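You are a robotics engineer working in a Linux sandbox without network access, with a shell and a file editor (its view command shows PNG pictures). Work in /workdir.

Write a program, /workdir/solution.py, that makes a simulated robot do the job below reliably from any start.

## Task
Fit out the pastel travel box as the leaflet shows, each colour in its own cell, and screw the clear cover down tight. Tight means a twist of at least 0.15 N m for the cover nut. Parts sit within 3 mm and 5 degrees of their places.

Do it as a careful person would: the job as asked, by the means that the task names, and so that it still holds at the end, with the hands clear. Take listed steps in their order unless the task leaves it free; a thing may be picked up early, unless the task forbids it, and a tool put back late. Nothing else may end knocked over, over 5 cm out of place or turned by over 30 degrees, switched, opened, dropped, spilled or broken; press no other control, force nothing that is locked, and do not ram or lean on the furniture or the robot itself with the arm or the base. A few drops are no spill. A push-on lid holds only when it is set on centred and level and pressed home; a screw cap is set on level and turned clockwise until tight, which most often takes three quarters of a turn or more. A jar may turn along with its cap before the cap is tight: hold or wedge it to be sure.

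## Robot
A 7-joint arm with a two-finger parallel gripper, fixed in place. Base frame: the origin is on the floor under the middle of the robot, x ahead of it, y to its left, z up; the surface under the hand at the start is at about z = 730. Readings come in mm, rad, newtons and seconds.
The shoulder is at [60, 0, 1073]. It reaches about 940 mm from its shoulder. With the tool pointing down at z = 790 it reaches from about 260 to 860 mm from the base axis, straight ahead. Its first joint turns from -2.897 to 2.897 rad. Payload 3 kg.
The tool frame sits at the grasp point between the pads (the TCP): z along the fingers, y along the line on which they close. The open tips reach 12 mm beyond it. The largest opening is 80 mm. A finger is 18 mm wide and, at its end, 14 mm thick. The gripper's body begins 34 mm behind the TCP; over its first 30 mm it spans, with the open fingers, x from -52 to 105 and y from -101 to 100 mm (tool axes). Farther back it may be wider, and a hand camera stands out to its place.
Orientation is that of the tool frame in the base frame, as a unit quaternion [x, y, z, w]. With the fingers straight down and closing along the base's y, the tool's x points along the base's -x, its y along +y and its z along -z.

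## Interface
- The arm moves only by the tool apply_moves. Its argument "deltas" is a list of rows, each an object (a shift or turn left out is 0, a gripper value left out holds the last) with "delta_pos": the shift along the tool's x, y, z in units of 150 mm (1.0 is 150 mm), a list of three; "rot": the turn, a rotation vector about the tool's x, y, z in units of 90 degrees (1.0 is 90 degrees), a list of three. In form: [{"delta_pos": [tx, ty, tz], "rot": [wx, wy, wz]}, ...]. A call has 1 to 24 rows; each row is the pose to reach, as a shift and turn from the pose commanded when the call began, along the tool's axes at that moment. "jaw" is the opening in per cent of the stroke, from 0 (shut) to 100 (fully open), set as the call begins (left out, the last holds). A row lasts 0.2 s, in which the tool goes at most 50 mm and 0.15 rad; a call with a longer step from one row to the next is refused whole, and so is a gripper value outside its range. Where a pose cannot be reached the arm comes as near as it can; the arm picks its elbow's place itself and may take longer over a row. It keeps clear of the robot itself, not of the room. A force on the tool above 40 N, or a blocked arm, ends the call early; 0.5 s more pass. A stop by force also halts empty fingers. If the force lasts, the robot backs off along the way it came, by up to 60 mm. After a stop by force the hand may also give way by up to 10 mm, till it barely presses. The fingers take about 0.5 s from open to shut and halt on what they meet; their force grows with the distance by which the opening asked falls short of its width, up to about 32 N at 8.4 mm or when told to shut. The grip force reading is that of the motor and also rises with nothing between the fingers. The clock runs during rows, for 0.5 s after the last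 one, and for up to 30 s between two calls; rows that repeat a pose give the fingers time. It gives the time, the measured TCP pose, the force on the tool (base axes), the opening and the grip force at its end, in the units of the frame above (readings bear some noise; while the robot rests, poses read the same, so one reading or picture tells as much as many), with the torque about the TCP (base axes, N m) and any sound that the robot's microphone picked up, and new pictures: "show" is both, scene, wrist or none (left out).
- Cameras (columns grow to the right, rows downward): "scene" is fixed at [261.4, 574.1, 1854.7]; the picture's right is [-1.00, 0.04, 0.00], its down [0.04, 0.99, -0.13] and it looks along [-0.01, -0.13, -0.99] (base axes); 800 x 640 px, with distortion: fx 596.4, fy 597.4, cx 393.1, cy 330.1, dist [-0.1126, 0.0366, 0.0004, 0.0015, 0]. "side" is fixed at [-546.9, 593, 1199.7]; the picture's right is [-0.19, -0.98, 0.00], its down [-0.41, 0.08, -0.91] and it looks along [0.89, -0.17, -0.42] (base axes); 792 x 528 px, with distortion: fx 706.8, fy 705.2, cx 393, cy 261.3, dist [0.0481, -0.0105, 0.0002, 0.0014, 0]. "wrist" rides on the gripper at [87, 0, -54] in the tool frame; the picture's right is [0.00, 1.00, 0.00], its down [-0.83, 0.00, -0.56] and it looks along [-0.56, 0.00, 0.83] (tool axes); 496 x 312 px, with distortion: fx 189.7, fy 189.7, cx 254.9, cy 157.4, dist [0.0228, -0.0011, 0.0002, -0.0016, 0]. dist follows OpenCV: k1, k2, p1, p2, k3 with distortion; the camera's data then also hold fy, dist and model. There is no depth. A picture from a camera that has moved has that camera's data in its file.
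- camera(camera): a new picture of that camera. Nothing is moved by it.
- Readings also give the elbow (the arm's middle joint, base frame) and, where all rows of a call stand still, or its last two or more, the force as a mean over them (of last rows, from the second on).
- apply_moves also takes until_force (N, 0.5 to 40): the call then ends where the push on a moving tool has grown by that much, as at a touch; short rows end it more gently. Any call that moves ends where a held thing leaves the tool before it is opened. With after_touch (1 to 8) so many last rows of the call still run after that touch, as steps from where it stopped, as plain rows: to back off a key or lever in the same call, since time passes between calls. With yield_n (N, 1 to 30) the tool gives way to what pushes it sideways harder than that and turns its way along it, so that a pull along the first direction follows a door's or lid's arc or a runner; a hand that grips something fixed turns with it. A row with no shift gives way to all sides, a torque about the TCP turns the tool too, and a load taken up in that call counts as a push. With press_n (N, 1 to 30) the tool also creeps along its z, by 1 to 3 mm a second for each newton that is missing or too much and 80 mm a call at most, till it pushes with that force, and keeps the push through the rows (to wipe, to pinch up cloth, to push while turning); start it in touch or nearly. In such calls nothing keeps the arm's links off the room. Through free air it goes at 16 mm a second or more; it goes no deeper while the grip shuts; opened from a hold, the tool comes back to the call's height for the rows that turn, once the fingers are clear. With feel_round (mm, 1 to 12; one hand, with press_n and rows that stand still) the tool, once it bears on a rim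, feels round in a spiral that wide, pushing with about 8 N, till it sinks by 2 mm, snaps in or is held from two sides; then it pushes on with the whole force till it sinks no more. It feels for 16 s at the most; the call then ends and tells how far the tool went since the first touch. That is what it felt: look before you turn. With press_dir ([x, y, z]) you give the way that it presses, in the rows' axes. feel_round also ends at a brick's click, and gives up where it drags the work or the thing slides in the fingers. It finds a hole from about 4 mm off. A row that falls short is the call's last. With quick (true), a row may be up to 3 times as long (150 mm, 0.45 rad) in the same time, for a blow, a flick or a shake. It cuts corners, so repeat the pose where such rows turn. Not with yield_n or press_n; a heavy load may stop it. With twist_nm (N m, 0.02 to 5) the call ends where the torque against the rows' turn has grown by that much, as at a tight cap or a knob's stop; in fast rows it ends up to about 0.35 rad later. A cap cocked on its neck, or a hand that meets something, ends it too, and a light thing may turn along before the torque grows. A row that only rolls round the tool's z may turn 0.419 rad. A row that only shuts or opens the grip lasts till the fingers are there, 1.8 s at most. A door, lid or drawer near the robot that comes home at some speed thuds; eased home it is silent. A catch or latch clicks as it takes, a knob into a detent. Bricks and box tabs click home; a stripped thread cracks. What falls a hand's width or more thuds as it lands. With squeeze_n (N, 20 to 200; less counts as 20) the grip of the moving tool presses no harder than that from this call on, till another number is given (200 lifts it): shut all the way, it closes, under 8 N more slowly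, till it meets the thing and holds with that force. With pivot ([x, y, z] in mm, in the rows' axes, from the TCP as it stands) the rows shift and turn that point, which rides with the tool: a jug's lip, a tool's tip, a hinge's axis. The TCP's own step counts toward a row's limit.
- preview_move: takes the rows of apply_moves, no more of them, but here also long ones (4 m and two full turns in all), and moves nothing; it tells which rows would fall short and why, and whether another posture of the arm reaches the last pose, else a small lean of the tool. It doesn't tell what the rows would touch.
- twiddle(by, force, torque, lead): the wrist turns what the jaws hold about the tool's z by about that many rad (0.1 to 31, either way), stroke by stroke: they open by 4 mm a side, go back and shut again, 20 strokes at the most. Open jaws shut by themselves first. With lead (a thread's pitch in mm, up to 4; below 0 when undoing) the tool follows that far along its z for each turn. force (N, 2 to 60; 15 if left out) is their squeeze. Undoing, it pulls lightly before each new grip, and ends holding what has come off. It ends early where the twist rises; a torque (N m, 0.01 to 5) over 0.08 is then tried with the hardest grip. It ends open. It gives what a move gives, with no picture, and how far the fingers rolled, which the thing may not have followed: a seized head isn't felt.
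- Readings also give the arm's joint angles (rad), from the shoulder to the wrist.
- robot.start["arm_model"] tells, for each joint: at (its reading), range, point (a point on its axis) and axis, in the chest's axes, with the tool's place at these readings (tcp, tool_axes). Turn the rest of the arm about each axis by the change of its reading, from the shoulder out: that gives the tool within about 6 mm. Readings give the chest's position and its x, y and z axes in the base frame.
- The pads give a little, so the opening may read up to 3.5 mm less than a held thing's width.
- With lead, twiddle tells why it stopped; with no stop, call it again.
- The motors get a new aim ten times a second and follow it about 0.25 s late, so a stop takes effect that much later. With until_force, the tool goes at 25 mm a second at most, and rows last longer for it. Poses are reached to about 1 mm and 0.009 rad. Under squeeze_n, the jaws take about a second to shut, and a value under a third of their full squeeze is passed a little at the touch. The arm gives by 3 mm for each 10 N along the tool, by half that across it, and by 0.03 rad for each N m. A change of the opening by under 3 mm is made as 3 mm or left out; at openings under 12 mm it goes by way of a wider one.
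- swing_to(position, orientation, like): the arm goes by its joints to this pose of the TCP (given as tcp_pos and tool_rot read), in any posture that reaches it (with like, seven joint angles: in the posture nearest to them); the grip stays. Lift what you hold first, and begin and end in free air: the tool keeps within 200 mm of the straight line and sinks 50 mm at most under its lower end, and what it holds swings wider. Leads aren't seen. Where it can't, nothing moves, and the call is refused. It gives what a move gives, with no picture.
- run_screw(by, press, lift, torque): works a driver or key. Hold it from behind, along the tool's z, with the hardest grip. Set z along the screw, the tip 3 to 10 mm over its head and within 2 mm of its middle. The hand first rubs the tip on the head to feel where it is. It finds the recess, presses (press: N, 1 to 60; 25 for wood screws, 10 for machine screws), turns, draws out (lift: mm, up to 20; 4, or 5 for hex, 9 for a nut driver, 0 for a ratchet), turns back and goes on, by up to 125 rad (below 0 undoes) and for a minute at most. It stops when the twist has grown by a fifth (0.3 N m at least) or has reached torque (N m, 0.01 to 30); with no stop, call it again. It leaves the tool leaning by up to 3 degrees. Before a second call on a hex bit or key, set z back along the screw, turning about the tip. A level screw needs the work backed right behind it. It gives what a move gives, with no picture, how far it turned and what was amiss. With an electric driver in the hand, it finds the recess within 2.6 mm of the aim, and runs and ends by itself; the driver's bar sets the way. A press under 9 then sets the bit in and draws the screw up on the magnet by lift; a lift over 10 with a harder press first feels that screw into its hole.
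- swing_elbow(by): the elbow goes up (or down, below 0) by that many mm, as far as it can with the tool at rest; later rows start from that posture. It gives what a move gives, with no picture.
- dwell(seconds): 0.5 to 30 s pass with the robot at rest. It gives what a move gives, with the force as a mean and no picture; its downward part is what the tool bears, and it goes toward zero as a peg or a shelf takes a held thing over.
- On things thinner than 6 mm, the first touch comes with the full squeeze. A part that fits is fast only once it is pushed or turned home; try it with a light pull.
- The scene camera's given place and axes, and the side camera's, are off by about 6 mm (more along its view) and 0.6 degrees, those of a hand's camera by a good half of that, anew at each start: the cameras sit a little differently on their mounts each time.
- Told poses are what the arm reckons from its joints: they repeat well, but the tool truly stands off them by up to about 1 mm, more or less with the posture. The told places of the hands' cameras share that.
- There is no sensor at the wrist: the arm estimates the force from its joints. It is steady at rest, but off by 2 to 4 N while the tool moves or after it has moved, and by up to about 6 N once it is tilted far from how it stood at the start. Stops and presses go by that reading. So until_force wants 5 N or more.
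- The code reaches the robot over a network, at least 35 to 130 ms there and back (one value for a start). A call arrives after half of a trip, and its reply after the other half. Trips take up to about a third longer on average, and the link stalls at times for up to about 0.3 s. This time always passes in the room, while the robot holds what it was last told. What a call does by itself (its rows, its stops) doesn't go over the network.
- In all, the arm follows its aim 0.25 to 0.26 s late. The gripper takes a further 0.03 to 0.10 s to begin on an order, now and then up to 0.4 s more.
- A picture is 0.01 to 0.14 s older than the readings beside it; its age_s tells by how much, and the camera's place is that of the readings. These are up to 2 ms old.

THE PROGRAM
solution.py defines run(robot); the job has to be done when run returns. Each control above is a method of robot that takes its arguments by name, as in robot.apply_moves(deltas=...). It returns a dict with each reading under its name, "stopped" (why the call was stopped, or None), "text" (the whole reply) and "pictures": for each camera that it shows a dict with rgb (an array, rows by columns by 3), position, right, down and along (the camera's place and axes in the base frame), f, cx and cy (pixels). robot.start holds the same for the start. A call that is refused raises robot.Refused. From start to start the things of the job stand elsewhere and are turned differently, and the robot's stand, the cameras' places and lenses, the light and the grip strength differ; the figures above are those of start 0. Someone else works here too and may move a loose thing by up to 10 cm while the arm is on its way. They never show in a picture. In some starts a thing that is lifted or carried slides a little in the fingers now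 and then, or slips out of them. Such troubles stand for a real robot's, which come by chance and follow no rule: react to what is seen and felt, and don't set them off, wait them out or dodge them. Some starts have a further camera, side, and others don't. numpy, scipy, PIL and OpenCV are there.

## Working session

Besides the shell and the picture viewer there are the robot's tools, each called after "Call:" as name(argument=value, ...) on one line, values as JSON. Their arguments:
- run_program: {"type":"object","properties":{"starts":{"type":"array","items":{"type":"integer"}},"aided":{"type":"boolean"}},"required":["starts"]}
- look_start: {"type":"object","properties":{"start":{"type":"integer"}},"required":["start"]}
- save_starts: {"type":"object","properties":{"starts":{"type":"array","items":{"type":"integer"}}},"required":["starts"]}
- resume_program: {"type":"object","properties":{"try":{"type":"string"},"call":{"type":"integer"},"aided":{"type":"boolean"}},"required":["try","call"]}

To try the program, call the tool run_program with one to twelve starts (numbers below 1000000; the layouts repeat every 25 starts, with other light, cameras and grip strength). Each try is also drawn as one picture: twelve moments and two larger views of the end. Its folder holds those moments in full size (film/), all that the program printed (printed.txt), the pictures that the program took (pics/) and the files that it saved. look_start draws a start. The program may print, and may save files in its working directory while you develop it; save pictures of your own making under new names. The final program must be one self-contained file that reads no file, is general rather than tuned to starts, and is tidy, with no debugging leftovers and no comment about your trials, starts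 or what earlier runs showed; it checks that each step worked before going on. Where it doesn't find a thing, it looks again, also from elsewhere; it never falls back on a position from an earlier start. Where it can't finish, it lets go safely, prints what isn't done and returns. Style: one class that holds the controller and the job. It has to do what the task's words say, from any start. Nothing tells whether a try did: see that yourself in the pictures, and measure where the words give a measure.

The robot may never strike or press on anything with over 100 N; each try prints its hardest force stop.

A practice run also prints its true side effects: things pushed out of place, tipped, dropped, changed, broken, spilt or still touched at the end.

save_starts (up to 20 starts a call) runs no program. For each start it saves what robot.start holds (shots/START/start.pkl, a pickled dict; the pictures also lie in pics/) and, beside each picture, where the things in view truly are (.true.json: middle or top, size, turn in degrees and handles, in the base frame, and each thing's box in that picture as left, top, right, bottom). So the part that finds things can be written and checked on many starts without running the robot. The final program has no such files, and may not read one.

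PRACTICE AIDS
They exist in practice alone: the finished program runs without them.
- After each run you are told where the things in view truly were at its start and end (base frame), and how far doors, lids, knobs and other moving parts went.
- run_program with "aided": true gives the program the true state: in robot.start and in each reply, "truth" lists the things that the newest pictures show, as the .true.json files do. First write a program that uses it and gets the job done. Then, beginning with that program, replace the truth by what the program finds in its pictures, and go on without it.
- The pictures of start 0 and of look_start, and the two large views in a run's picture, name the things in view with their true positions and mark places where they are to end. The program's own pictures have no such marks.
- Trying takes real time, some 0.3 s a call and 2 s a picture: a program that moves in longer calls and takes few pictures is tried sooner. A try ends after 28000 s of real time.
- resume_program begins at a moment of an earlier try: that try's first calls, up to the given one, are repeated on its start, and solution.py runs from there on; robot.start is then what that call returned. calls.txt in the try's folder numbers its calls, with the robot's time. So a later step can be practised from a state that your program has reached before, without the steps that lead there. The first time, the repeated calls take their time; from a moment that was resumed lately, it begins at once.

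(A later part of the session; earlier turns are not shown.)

```bash
cd /workdir && cat src/c_motion.py src/d_vision.py
```

```text
class BoxFitter:
    """Drives the arm, finds the parts with the cameras and does the job."""

    def __init__(self, robot):
        self.robot = robot
        self.arm = robot.start["arm_model"]
        self.chest = shift(*robot.start["chest position"])
        self.chest[:3, :3] = np.transpose(robot.start["chest axes"])
        self.shoulder = carry(self.chest, self.arm["point"][1])
        self.random = np.random.default_rng(0)
        self.lens, self.white = np.eye(4), np.ones(3)
        self.box = self.bench = None
        self.steps, self.parts = leaflet_steps(), []
        self.held = self.grip = None
        self.note(robot.start)
        self.aim = self.tool.copy()

    # ---- the arm ----

    def note(self, reply):
        self.tool = shift(*reply["tcp_pos"])
        self.tool[:3, :3] = Rotation.from_quat(reply["tool_rot"]).as_matrix()
        self.width, self.force = reply["width"], np.array(reply["ft_force"])
        self.joints = np.array(reply["joint angles"])
        return reply

    def follow(self, path, **options):
        """Run through the poses; tell why the arm stopped early, if it did."""
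        for first in range(0, len(path), 24):
            rows = path[first:first + 24]
            steps = [inv(self.aim) @ pose for pose in rows]
            deltas = [{"delta_pos": list(step[:3, 3] / 150), "rot": list(rotation_of(step) / 90)} for step in steps]
            reply = self.note(self.robot.apply_moves(deltas=deltas, **options))
            if reply["stopped"]:
                line = [a + (b - a) * t for a, b in zip([self.aim] + rows, rows) for t in np.linspace(0, 1, 41)]
                self.aim = min(line, key=lambda pose: norm((pose - self.tool) * (20, 20, 20, 1)))
                self.aim[:3, :3] = Rotation.from_matrix(self.aim[:3, :3]).as_matrix()
                return reply["stopped"]
            self.aim = rows[-1]
        return None

    def attitude(self, pose):
        """The tool's lean, its bearing from the shoulder, and its heading within the wrist's range."""
        lean = swing(-UP, pose[:3, 2])
        bearing = azimuth(pose[:3, 3] - self.shoulder)
        return lean, bearing, (azimuth((spin(-lean) @ pose)[:3, 0]) - bearing - 45) % 360 + 45

    def line(self, start, end, step=40):
        """Rows along a straight line that turn the wrist the way round that it can go."""
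        (lean_a, bearing_a, heading_a), (lean_b, bearing_b, heading_b) = self.attitude(start), self.attitude(end)
        yaw = heading_b - heading_a + wrap(bearing_b - bearing_a)
        way = end[:3, 3] - start[:3, 3]
        count = int(max(norm(way) / step, np.hypot(abs(yaw) * 1.05, norm(lean_b - lean_a) * 1.2) / 7.5)) + 1
        return [shift(*(start[:3, 3] + way * t)) @ spin(lean_a + (lean_b - lean_a) * t)
                @ turn("z", bearing_a + heading_a + yaw * t) @ DOWN for t in np.arange(1, count + 1) / count]

    def move(self, goal, step=40, **options):
        return self.follow(self.line(self.aim, goal, step), **options)

    def set_jaws(self, opening, **options):
        self.follow([self.aim] * 2, jaw=opening / 0.8, **options)

    def reaches(self, pose):
        wrist = pose[:3, 3] - 207 * pose[:3, 2] - self.shoulder
        stretch = np.hypot(wrist @ pose[:3, 2], norm(wrist @ pose[:3, :2]) - 88)
        return stretch < 700 and norm((pose[:3, 3] - self.shoulder)[:2]) > 270 and 72 < self.attitude(pose)[2] < 378

    def hand(self, opening):
        """The solids of the hand in the tool's frame: finger tips, finger roots, body, camera, wrist."""
        inner = opening / 2
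        fingers = [block((-9, 9), (side * inner, side * (inner + thickness)), span)
                   for thickness, span in ((14, (-12, 12)), (26, (-36, -12))) for side in (1, -1)]
        return fingers + [block((-19, 19), (-94, 94), (-60, -34)), block((-24, 24), (-101, 101), (-66, -41)),
                          block((-30, 30), (-98, 98), (-100, -66)), block((-52, 0), (-17, 17), (-85, -39)),
                          block((20, 106), (-15, 15), (-110, -40)), block((-55, 55), (-55, 55), (-290, -100))]

    def fixtures(self):
        """The solids of the leaflet, and of the box with what is in it."""
        return moved(self.bench, LEAFLET.solids) + moved(self.box, BOX.solids + [
            solid for step in self.steps if step.done for solid in moved(step.place, step.kind.solids)])

    def scenery(self, spared=None):
        """All that can hide a thing."""
        return self.fixtures() + [solid for part in self.parts if part is not self.held and part is not spared
                                  for solid in moved(part.pose, part.kind.solids)]

    def obstacles(self, spared=None):
        return self.scenery(spared) + moved(self.bench, MAT.solids + HOLDERS)

    def room(self, poses, opening, obstacles):
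        """The empty hand's least gap to the obstacles; that of its body counts for less than that of the tips."""
        hand = self.hand(opening)
        least = np.min([gaps(moved(pose, hand), obstacles).min(1) for pose in poses], 0)
        return min(least[:2].min(), least[2:].min() - 1.5)

    def clearance(self, poses, obstacles):
        """The least gap between the hand, with what it holds, and the obstacles."""
        hand = self.hand(self.width) + (moved(self.grip, self.held.kind.solids) if self.held else [])
        return min(gaps(moved(pose, hand), obstacles).min() for pose in poses)

    def travel(self, goal, **options):
        """Go to a pose in free air: directly, or else higher up and along the lane in front of the leaflet."""
        def lifted(pose, height, lane=np.inf):
            x, y, z = carry(inv(self.bench), pose[:3, 3])
            return shift(*(self.bench[:3, :3] @ [0, min(y, lane) - y, max(z, height) - z])) @ pose

        routes = [[]] + [[lifted(self.aim, z), lifted(goal, z)] for z in (75, 110)]
        routes += [[lifted(self.aim, z, 130), lifted(self.aim, z, y), lifted(goal, z, y), lifted(goal, z, 130)]
                   for z, y in ((110, 50), (110, -10), (170, -50))]
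        obstacles = self.obstacles()
        wanted = min(14, self.clearance([self.aim, goal], obstacles) - 1)
        best, widest = None, -np.inf
        for route in routes:
            stops = [self.aim] + route + [goal]
            path = [row for a, b in zip(stops, stops[1:]) for row in self.line(a, b)]
            gap = self.clearance(path, obstacles)
            if gap > widest:
                best, widest = path, gap
            if gap >= wanted:
                break
        if widest < min(0, self.clearance([self.aim], obstacles) - 1):
            raise Trouble("there is no free way for the hand")
        stopped = self.follow(best + [goal], **options)
        if stopped:
            raise Trouble(f"the way was cut short ({stopped})")
        self.settle(goal)

    def settle(self, goal):
        """Make sure that the arm has arrived, with its elbow up and its aim where the tool is."""
        def astray(distance, angle):
            error = inv(goal) @ self.tool
            return norm(error[:3, 3]) > distance or norm(rotation_of(error)) > angle

        awkward = astray(5, 2) or abs(self.joints[2]) > 0.7
        if awkward or astray(1.1, 0.55):
            try:
                self.note(self.robot.swing_to(position=list(goal[:3, 3]),
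                                              orientation=list(Rotation.from_matrix(goal[:3, :3]).as_quat()),
                                              like=list(self.posture(goal) if awkward else self.joints)))
            except self.robot.Refused:
                self.aim = self.tool.copy()
        if astray(5, 3):
            raise Trouble("the arm cannot get there")

    def posture(self, goal):
        """Joint angles for a pose, with the elbow up."""
        _, bearing, heading = self.attitude(goal)
        joints = np.array([np.radians(bearing), 0.5, 0, 2.0, 0, 0.7, np.radians(180 - heading)])
        home = shift(*self.arm["tcp"])
        home[:3, :3] = np.transpose(self.arm["tool_axes"])
        for _ in range(40):
            pose, axes, points = self.chest, [], []
            for angle, at, axis, point in zip(joints, self.arm["at"], self.arm["axis"], self.arm["point"]):
                axes.append(pose[:3, :3] @ axis)
                points.append(carry(pose, point))
                pose = pose @ shift(*point) @ spin(np.degrees(angle - at) * np.array(axis)) @ inv(shift(*point))
            pose = pose @ home
            slopes = np.c_[np.cross(axes, pose[:3, 3] - points) / 300, axes].T
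            error = np.r_[(goal - pose)[:3, 3] / 300, np.radians(rotation_of(goal @ inv(pose)))]
            centring = np.array([0, 0, 0.004, 0, 0.002, 0, 0])
            step = np.linalg.solve(slopes.T @ slopes + np.diag(centring + 0.01), slopes.T @ error - centring * joints)
            joints = np.clip(joints + np.clip(step, -0.3, 0.3), *np.transpose(self.arm["range"]))
        return joints

    # ---- the cameras ----

    def view_of(self, picture, on_hand):
        pose = shift(*picture["position"])
        axes = np.column_stack([picture["right"], picture["down"], picture["along"]])
        pose[:3, :3] = Rotation.from_matrix(axes).as_matrix()
        return SimpleNamespace(
            image=cv2.GaussianBlur(picture["rgb"].astype(np.float32), (0, 0), 0.6), pose=pose, tool=self.tool,
            focal=np.array([picture["f"], picture.get("fy", picture["f"])]), on_hand=on_hand,
            centre=np.array([picture["cx"], picture["cy"]]), distortion=picture.get("dist", [0] * 5),
            fingers=moved(self.tool, [(pose, half + 1) for pose, half in self.hand(self.width)[:4]]) * on_hand)

    def look(self, camera="wrist"):
        return self.view_of(self.robot.camera(camera=camera)["pictures"][camera], camera == "wrist")

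    def eye(self, view):
        return view.pose @ self.lens if view.on_hand else view.pose

    @staticmethod
    def project(view, points):
        """Pixels of points given in the camera's frame."""
        x, y = (np.clip(points[..., k] / np.maximum(points[..., 2], 1), -2, 2) for k in (0, 1))
        k1, k2, p1, p2, k3 = view.distortion
        r = np.minimum(x * x + y * y, 3)
        gain = 1 + r * (k1 + r * (k2 + r * k3))
        return view.centre + view.focal * np.stack([x * gain + 2 * p1 * x * y + p2 * (r + 2 * x * x),
                                                    y * gain + p1 * (r + 2 * y * y) + 2 * p2 * x * y], -1)

    def sight(self, view, points, solids=()):
        """The pixels of points, and which of them the view shows."""
        eye = self.eye(view)
        pixels = self.project(view, carry(inv(eye), points))
        inside = ((pixels > 2) & (pixels < np.array(view.image.shape[1::-1]) - 3)).all(-1)
        inside[inside] = ~hidden(eye[:3, 3], points[inside], view.fingers + list(solids))
        return pixels, inside

    @staticmethod
    def sample(view, pixels):
        return cv2.remap(view.image, pixels.astype(np.float32), None, cv2.INTER_LINEAR, None, cv2.BORDER_REPLICATE)

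    def plan_view(self, view, plane, xs, ys, solids=()):
        """The picture redrawn on a plane, and where that is valid."""
        x, y = np.meshgrid(xs, ys)
        pixels, valid = self.sight(view, carry(plane, np.dstack([x, y, 0 * x])), solids)
        return self.sample(view, pixels), valid

    def colours(self, views, plane, half):
        """The colours that the views show on a patch of a plane."""
        shown = [self.plan_view(view, plane, *(np.linspace(-h, h, 9) for h in half)) for view in views]
        return np.concatenate([image[valid] for image, valid in shown] + [np.full((1, 3), 100)])

    def probe(self, kind, pose, view, solids, spread, radius):
        """Search a view across each visible edge of a model.

        For every sample it gives how its pixel moves with the unknowns, and a table of the nearest
        edge in the picture, and of that edge's strength, for each quarter pixel of such a move.
        """
        eye = self.eye(view)
        edges, camera = kind.edges, inv(eye) @ pose
        facing = np.einsum("nfk,nk->nf", edges[:, 4:], inv(camera)[:3, 3] - edges[:, 0]) > 0
        outline, sharp = facing.sum(1) == 1, (edges[:, 4] * edges[:, 5]).sum(1) < 0.5
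        pixels, seen = self.sight(view, carry(pose, edges[:, 0]), solids)
        ends = self.project(view, carry(camera, edges[:, :1] + edges[:, 1:4])) - pixels[:, None]
        along = unit(ends[:, 0])
        across = along[:, ::-1] * [-1, 1]
        widths = np.einsum("nfk,nk->nf", ends[:, 1:], across) * facing
        seen &= (outline | facing.all(1) & sharp) & ~(facing & (abs(widths) < 2.2)).any(1) | outline & ~sharp & seen
        if seen.sum() < 4:
            return None
        points, pixels, along, across = edges[seen, 0], pixels[seen], along[seen], across[seen]
        inward = np.sign(widths.sum(1))[seen] * outline[seen]

        slopes = []
        for k in np.flatnonzero(spread):
            step = np.eye(12)[k] * spread[k] / 100
            change = self.project(view, carry(inv(nudge(step[6:])) @ camera @ nudge(step), points)) - pixels
            slopes.append(100 * (change * across).sum(1))

        offsets = np.arange(-4 * radius - 3, 4 * radius + 4) / 4
        lines = pixels[:, None] + offsets[:, None] * across[:, None]
        profile = sum(self.sample(view, lines + k * along[:, None]) for k in (-1, 0, 1)) / 3
        rise = cv2.GaussianBlur(profile[:, 6:] - profile[:, :-6], (7, 1), 1.5)
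        grey = rise.mean(2)
        contrast = np.sqrt(grey ** 2 + 3 * ((rise - grey[..., None]) ** 2).sum(2))
        strength = contrast / (contrast + 0.08 * (profile[:, 3:-3].mean(2) + 30))
        if kind.tone is not None:
            strength *= np.where(inward[:, None] * (rise @ kind.tone) < 0, 0.4, 1)
        peaks = (contrast == maximum_filter(contrast, (1, 7))) & (strength > 0.25)
        peaks[:, [0, -1]] = False
        index = np.arange(peaks.shape[1])
        before = np.maximum.accumulate(np.where(peaks, index, -999), 1)
        after = np.minimum.accumulate(np.where(peaks, index, 999)[:, ::-1], 1)[:, ::-1]
        nearest = np.where(index - before < after - index, before, after)
        return np.transpose(slopes), nearest / 4 - radius, np.take_along_axis(strength, nearest.clip(0, index[-1]), 1)

    def fit(self, kind, pose, views, spread, solids=(), starts=150, lens=(0,) * 6):
        """Move a model till its edges lie on those in the views; give its pose and how well they agree.

        The spread tells how far off the pose may be along and about its own axes. With a spread for
        the lens, the hand camera's mounting is corrected along with it.
        """
        spread = np.r_[spread, lens].astype(float)
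        free = spread > 0
        origin, mount, found, quality = pose, self.lens, np.zeros(free.sum()), 0
        nearest = min(norm(self.eye(view)[:3, 3] - pose[:3, 3]) / view.focal[0] for view in views)
        size = norm(kind.edges[:, 0], axis=1).max()
        wide = int(np.clip(2 * (spread[:3].max() + size * np.radians(spread[3:].max())) / nearest, 5, 40))
        for radius, count in ((wide, starts), (6, starts // 4), (4, 1)):
            probes = [p for view in views if (p := self.probe(kind, pose, view, solids, spread, radius))]
            if not probes:
                return origin, 0
            slopes, targets, strengths = (np.concatenate(column) for column in zip(*probes))
            squares = (slopes[:, :, None] * slopes[:, None]).reshape(len(slopes), -1)
            steps = self.random.normal(size=(max(count, 1), len(found))) * radius / wide
            steps[0] = 0
            for blur in (3, 2, 2, 1.4, 1, 1, 0.7, 0.7):
                moves = steps @ slopes.T
                cells = np.arange(len(slopes)), np.clip((moves + radius) * 4 + 0.5, 0, 8 * radius).astype(int)
                misses = targets[cells] - moves
                weights = strengths[cells] * np.exp(-0.5 * (misses / blur) ** 2)
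                normal = (weights @ squares).reshape(len(steps), len(found), -1) + 2 * np.eye(len(found))
                pull = (weights * misses) @ slopes - 2 * (found + steps)
                steps += np.linalg.solve(normal, pull[..., None])[..., 0]
            best = np.argmax(weights.mean(1) - 0.004 * ((found + steps) ** 2).sum(1))
            found, quality = found + steps[best], weights[best].mean()
            step = np.zeros(12)
            step[free] = found * spread[free]
            pose, self.lens = origin @ nudge(step), mount @ nudge(step[6:])
        return pose, quality

    # ---- the box and the leaflet ----

    def spot_box(self, view):
        """The best match in a view for a brown frame round a pale floor: its score and pose."""
        cell = 5
        xs, ys = np.arange(-600, 1100, cell), np.arange(-1100, 1100, cell)
        image, valid = self.plan_view(view, shift(z=TABLE_Z + 35), xs, ys)
        logs = np.log(image + 15)
        warmth, light = logs @ WARM, logs.mean(2)
        x, y = np.meshgrid(*[np.arange(-40, 41) * cell] * 2)
        best = (-np.inf, None)
        for yaw in range(0, 180, 5):
            u, v = abs(carry(turn("z", -yaw), np.dstack([x, y, 0 * x])).transpose(2, 0, 1)[:2])
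            well, body, margin = (u < 124) & (v < 52), (u < 160) & (v < 68), (u < 180) & (v < 88)
            score = 0
            for channel, area, mark in ((warmth, margin, body & ~well), (light, body, well)):
                pattern, area = area * (mark - mark[area].mean()) / mark[area].std() / area.sum(), area / area.sum()
                mean, square, match = (cv2.filter2D(a.astype(np.float32), -1, k) for a, k in
                                       ((channel, area), (channel ** 2, area), (channel, pattern)))
                score = score + match / np.sqrt(np.maximum(square - mean ** 2, 0) + 0.01) / 2
            score *= cv2.filter2D(valid.astype(np.float32), -1, body / body.sum()) > 0.8
            row, column = np.unravel_index(score.argmax(), score.shape)
            if score.max() > best[0]:
                best = (score.max(), shift(xs[column], ys[row], TABLE_Z + 8) @ turn("z", yaw))
        return best
```

```bash
cd /workdir && cat src/e_box.py src/f_parts.py
```

```text
    def find_box(self):
        """Find the box and the leaflet, and calibrate the hand camera on the box."""
        for angle in (0, 20, -40, 60, -80):
            self.move(shift(z=max(0, 1100 - self.aim[2, 3]) if angle else 0) @ self.aim, jaw=100)
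            self.move(turn("z", angle) @ self.aim)
            score, pose = max((self.spot_box(self.look(name)) for name in ("scene", "wrist")), key=lambda s: s[0])
            if score < 0.5:
                continue
            if pose[:3, 1] @ (pose[:3, 3] - self.shoulder) < 0:
                pose = pose @ turn("z", 180)
            self.box = self.bench = pose
            if self.calibrate():
                return
        raise Trouble("the box is not to be seen")

    def calibrate(self):
        self.travel(self.bench @ shift(0, -30, 200) @ turn("z", -90) @ DOWN)
        views = [self.look()]
        score, pose = self.spot_box(views[0])
        if score < 0.5:
            return False
        pose = pose @ turn("z", 180 * (pose[:3, 0] @ self.bench[:3, 0] < 0))
        self.box, _ = self.fit(BOX, pose, views, (8, 8, 3, 0, 0, 3), moved(pose, BOX.solids), 400)
        self.bench, _ = self.fit(LEAFLET, self.box, views, (15, 15, 0, 0, 0, 3), starts=400)
        for x, y, yaw, pitch, roll in ((0, 0, -90, 20, 0), (0, 0, -90, 0, 18), (0, 0, -90, 0, -18),
                                       (-40, -10, -45, 10, 0), (-60, 0, 0, 10, 0), (0, 20, -90, -15, 0),
                                       (40, -10, -135, 10, 0), (60, 0, -175, 10, 0), (0, 0, -90, 0, 0)):
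            goal = self.box @ shift(x, y, 115) @ turn("z", yaw) @ DOWN @ spin((roll, pitch, 0))
            if self.reaches(goal):
                self.travel(goal)
                views.append(self.look())
        self.box, _ = self.fit(BOX, self.box, views, (3, 3, 3, 0, 0, 1), self.fixtures(), 60, (2, 2, 4, 0.4, 0.4, 0.4))
        self.box[2, 3] = self.feel_height(self.box @ shift(z=FLOOR) @ turn("z", -90) @ DOWN) - FLOOR
        self.box, quality = self.fit(BOX, self.box, views, (1, 1, 0, 0, 0, 0.3), self.fixtures(), 20,
                                     (1.5, 1.5, 1.5, 0.3, 0.3, 0.3))
        self.bench[2, 3] = self.box[2, 3]
        self.bench, _ = self.fit(LEAFLET, self.bench, views, (3, 3, 0, 0, 0, 1), moved(self.box, BOX.solids))
        floor = np.median(self.colours(views, self.box @ shift(z=FLOOR), (110, 35)), 0)
        self.white = floor / floor.mean()
        if self.handle_showing(self.box @ turn("z", 180), views) > self.handle_showing(self.box, views) + 0.2:
            self.box = self.box @ turn("z", 180)
        return quality > 0.5

    def handle_showing(self, pose, views):
        """How much brass is seen where the handle belongs."""
        return np.median(np.log(self.colours(views, pose @ shift(0, -83, 16), (35, 3)) + 15) @ WARM)

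    def feel_height(self, spot):
        """Touch a level surface with the shut fingers and give its height."""
        self.travel(spot @ shift(z=-45), jaw=0)
        self.move(spot @ shift(z=-22))
        if not self.move(spot, 4, until_force=5):
            raise Trouble("there is no surface where one was seen")
        self.follow([self.aim @ shift(z=1.5)] * 2)
        height = self.tool[2, 3] - 12
        self.move(spot @ shift(z=-70), jaw=100)
        return height

    def track_box(self, views, spread=(3, 3, 0, 0, 0, 1.5)):
        """Correct the box's pose from new views."""
        held = moved(self.tool @ self.grip, self.held.kind.solids) if self.held else []
        pose, quality = self.fit(BOX, self.box, views, spread, self.scenery() + held, 80)
        if quality < 0.3:
            raise Trouble("the box is not where it was")
        self.box = pose

    def regain_box(self):
        """Look at the box from above, and search for it if it has been moved."""
        self.travel(self.vantage(self.box[:3, 3], -90, 240))
        views = [self.look()]
        pose, quality = self.fit(BOX, self.box, views, (4, 4, 0, 0, 0, 2), self.fixtures())
        if quality < 0.45:
            other = self.spot_box(views[0])[1]
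            other = other @ turn("z", 180 * (other[:3, 0] @ self.box[:3, 0] < 0))
            other[2, 3] = self.box[2, 3]
            other, agreement = self.fit(BOX, other, views, (8, 8, 0, 0, 0, 3), moved(other, BOX.solids), 400)
            pose = other if agreement > quality else pose
        self.box = pose

    def vantage(self, target, yaw, height):
        """A tool pose from which the hand camera looks down on a point, as steeply as can be."""
        obstacles = self.obstacles()
        for raised, turned, pitch in product((0, 50, 110), outward(180, 30), (20, 10, 0, -12, -25)):
            pose = self.bench @ turn("z", yaw + turned) @ DOWN @ turn("y", pitch)
            gaze = pose[:3, :3] @ [-0.375, 0, 0.927]
            pose[:3, 3] = target + gaze * (height + raised) / gaze[2] - pose[:3, :3] @ [87, 0, -54]
            if self.reaches(pose) and self.clearance([pose], obstacles) > 20:
                return pose
        raise Trouble("there is no place to look from")

    # ---- the loose parts ----

    # ---- the loose parts ----

    def plan(self, views, level, xs, ys):
        """Fuse views on a level above the mat into plans of oriented edges, warm colour and brightness."""
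        x, y = np.meshgrid(xs, ys)
        points = carry(self.bench, np.dstack([x, y, 0 * x + level]))
        sums, total = np.zeros((4,) + x.shape, np.float32), 1e-3
        for view in views:
            image, valid = self.plan_view(view, self.bench @ shift(z=level), xs, ys,
                                          moved(self.bench, LEAFLET.solids[:1]))
            weight = cv2.erode(np.uint8(valid), np.ones((3, 3))) * unit(points - self.eye(view)[:3, 3])[..., 2] ** 4
            logs = np.log(image / self.white + 15, dtype=np.float32)
            light = logs.mean(2, keepdims=True)
            tones = np.dstack([light, 2 * (logs - light)]) / 8
            square = ((cv2.Sobel(tones, -1, 1, 0) + 1j * cv2.Sobel(tones, -1, 0, 1)) ** 2).sum(2)
            edge = square / (abs(square) + 0.06 * np.sqrt(abs(square)) + 1e-9)
            sums += weight * np.array([edge.real, edge.imag, np.clip((logs @ WARM - 0.12) / 0.25, 0, 1), light[..., 0]])
            total = total + weight
        return sums / total

    @staticmethod
    def likeness(kind, plans, yaw):
        """How much the plans look like a part turned by yaw, at every place."""
        cosines, sines, warm, light = plans
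        if kind is PASTEL:
            edge = cosines * np.cos(np.radians(2 * yaw), dtype="f") + sines * np.sin(np.radians(2 * yaw), dtype="f")
            sides = np.array([-taps(edge, yaw, range(-18, 19, 6), [y]).mean(0) for y in (-9, 9)]
                             + [taps(edge, yaw, [x], (-4, 0, 4)).mean(0) for x in (-24, 24)])
            return (sides.mean(0) + sides.min(0)) / 2 - 0.3 * taps(abs(edge), yaw, range(-15, 16, 6), [0]).mean(0)
        if kind is SHORT or kind is LONG:
            end = kind.half[0]
            line = taps(warm, yaw, np.arange(6 - end, end - 4, 8), [0])
            flanks = [taps(warm, yaw, np.arange(6 - end, end - 4, 16), [y]).mean(0) for y in (-16, 16)]
            beyond = taps(warm, yaw, (-end - 10, -end - 5, end + 5, end + 10), [0]).mean(0)
            return (line.min(0) + line.mean(0)) / 2 - 0.7 * np.maximum(*flanks) - 0.3 * beyond
        disc = cv2.blur(warm, (7, 7))
        disc = disc - (taps(disc, 0, (-17, 17), (-17, 17)).mean(0) + taps(disc, 45, (-17, 17), (-17, 17)).mean(0)) / 2
        if kind is NUT:
            return disc
        ring = np.minimum(*(taps(light, angle, (-3.5, 3.5), (-3.5, 3.5)).min(0) for angle in (0, 45))) - light
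        return np.clip(taps(maximum_filter(ring, 5), yaw, (-STUD_X, STUD_X), [0]).min(0) * 5, 0, 1) * disc

    def candidates(self, views, kinds, xs, ys):
        """Rough poses of parts on the mat or the table, the likeliest first."""
        x, y = np.meshgrid(xs, ys)
        in_box = abs(carry(inv(self.box) @ self.bench, np.dstack([x, y, 0 * x])))
        found = {kind.name: [] for kind in kinds}
        for level in {level for kind in kinds for level in kind.levels}:
            plans = self.plan(views, level, xs, ys)
            plans[:3] *= (in_box[..., 0] > 164) | (in_box[..., 1] > 72)
            for kind in (kind for kind in kinds if level in kind.levels):
                best, yaws = np.zeros(x.shape), np.zeros(x.shape)
                for yaw in np.arange(0, 180, kind.yaw_step):
                    score = self.likeness(kind, plans, yaw)
                    yaws[score > best] = yaw
                    best = np.maximum(best, score)
                peaks = (best == maximum_filter(best, 11)) & (best > 0.12)
                found[kind.name] += [(s, self.bench @ shift(u, v, level - kind.rise) @ turn("z", yaw))
                                     for s, u, v, yaw in zip(best[peaks], x[peaks], y[peaks], yaws[peaks])]
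        return {name: sorted(poses, key=lambda c: -c[0]) for name, poses in found.items()}

    def facing_views(self, views, pose, count=4):
        """The views that show a place best."""
        def merit(view):
            way = pose[:3, 3] - self.eye(view)[:3, 3]
            return self.sight(view, carry(pose, CORNERS * 12))[1].mean() * -way[2] / norm(way) ** 2

        return [view for view in sorted(views, key=merit, reverse=True)[:count] if merit(view) > 0]

    def examine(self, kind, pose, views, solids):
        """Fit a part at a rough pose: level on the ground or, where that is doubtful, as else it may lie."""
        quarter = uprighting(pose) if kind in (SHORT, LONG) else np.eye(4)
        axes = abs(quarter[:3, :3])
        outside = abs(carry(inv(self.bench), pose[:3, 3])[0]) - MAT_X
        upright = shift(*pose[:3, 3]) @ turn("z", azimuth(pose[:3, 0]))
        level = upright @ inv(quarter)
        level[2, 3] = self.bench[2, 3] - MAT_STEP * (outside > 0) + axes[:, 2] @ kind.half
        spread = np.r_[axes @ (3, 3, 0.7), axes @ (0.3, 0.3, min(4, 200 / kind.half[0]) * (kind is not NUT))]
        best, quality = self.fit(kind, level, views, spread, solids)
        on_edge = abs(outside) < kind.half[0]
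        if quality < 0.5 or on_edge:
            handicap, freedom = 0.02 if on_edge else 0.08, min(6, 400 / kind.half[0])
            for guess in [pose] + [upright @ rest for rest in kind.rests]:
                other, agreement = self.fit(kind, guess, views, (3, 3, 4, 6, freedom, freedom), solids)
                if agreement - handicap > quality:
                    best, quality = other, agreement - handicap
        return best @ uprighting(best) if kind is PASTEL else best, quality

    def detect(self, views, xs, ys):
        """The parts still to be fitted that the views show."""
        kinds = [kind for kind in KINDS if any(step.kind is kind and not step.done for step in self.steps)]
        candidates, self.parts = self.candidates(views, kinds, xs, ys), []
        for kind in kinds:
            wanted = [step.colour for step in self.steps if step.kind is kind and not step.done]
            taken = self.scenery()
            occupied = [solid for solid in taken if solid[1] is not COVER.half]
            occupied += moved(self.bench, HOLDERS) * (kind is NUT)
            tried, fits = [], []
            for score, pose in candidates[kind.name]:
                fresh = all(norm((pose - other)[:2, 3]) > 12 for other in tried) and len(tried) < len(wanted) + 5
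                if fresh and gaps([(pose, np.array([2, 2, 4]))], occupied).min() > 0:
                    tried.append(pose)
                    fits.append((*self.examine(kind, pose, self.facing_views(views, pose), taken), score))
            found = []
            for pose, quality, score in sorted(fits, key=lambda f: -f[1] - 0.3 * f[2]):
                if quality > 0.33 and gaps(moved(pose, kind.solids), taken).min() > -3:
                    found.append(SimpleNamespace(kind=kind, pose=pose, quality=quality, colour=None))
                    taken = taken + moved(pose, kind.solids)
            self.parts += self.name_colours(found, wanted, views) if kind is PASTEL else found[:len(wanted)]

    def name_colours(self, pastels, colours, views):
        """Match pastels with colours one to one, leaving out those that look like none."""
        misfits = np.array([[self.misfit(shade, colour) for colour in colours]
                            for shade in (self.shade(part.pose, views) for part in pastels)]).reshape(-1, len(colours))
        costs = np.minimum(misfits, 0.5) - 0.6 * np.array([part.quality for part in pastels])[:, None]
        for row, column in zip(*linear_sum_assignment(costs)):
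            pastels[row].colour = colours[column] if misfits[row, column] < 0.5 else None
        return [part for part in pastels if part.colour]

    @staticmethod
    def misfit(shade, colour):
        return norm((shade - SHADES[colour]) * (1, 0.7, 0.6))

    def survey(self):
        """Look over the whole bench and find the loose parts anew."""
        views = []
        for x, y, yaw in ([(x, 110, -90) for x in (0, 250, 430)] + [(x, -110, -90) for x in (430, 250, 0, -250, -480)]
                          + [(x, 110, -90) for x in (-250, -480)] + [(x, 0, 0) for x in range(-540, 441, 140)]):
            try:
                self.travel(self.vantage(carry(self.bench, (x, y, 10)), yaw, 230))
                views.append(self.look())
            except Trouble:
                continue
        self.bench, _ = self.fit(MAT, self.bench, views, (2, 1, 0, 0, 0, 0.3), self.fixtures(), 20)
        self.detect(views, np.arange(-660, 500, CELL), np.arange(-206, 290, CELL))

    def shade(self, pose, views):
        """Two measures of a pastel's hue, and its brightness against the ground round it."""
        shades = []
        for view in self.facing_views(views, pose):
            face = np.median(self.colours([view], pose @ shift(z=9.5), (18, 5)), 0)
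            ground = np.median(self.colours([view], pose @ shift(z=-9.5), (70, 70)), 0)
            red, green, blue = np.log(face / self.white + 10)
            shades.append([red - green, green - blue, np.log((face.max() + 10) / (ground.max() + 10))])
        return np.median(shades, 0)
```

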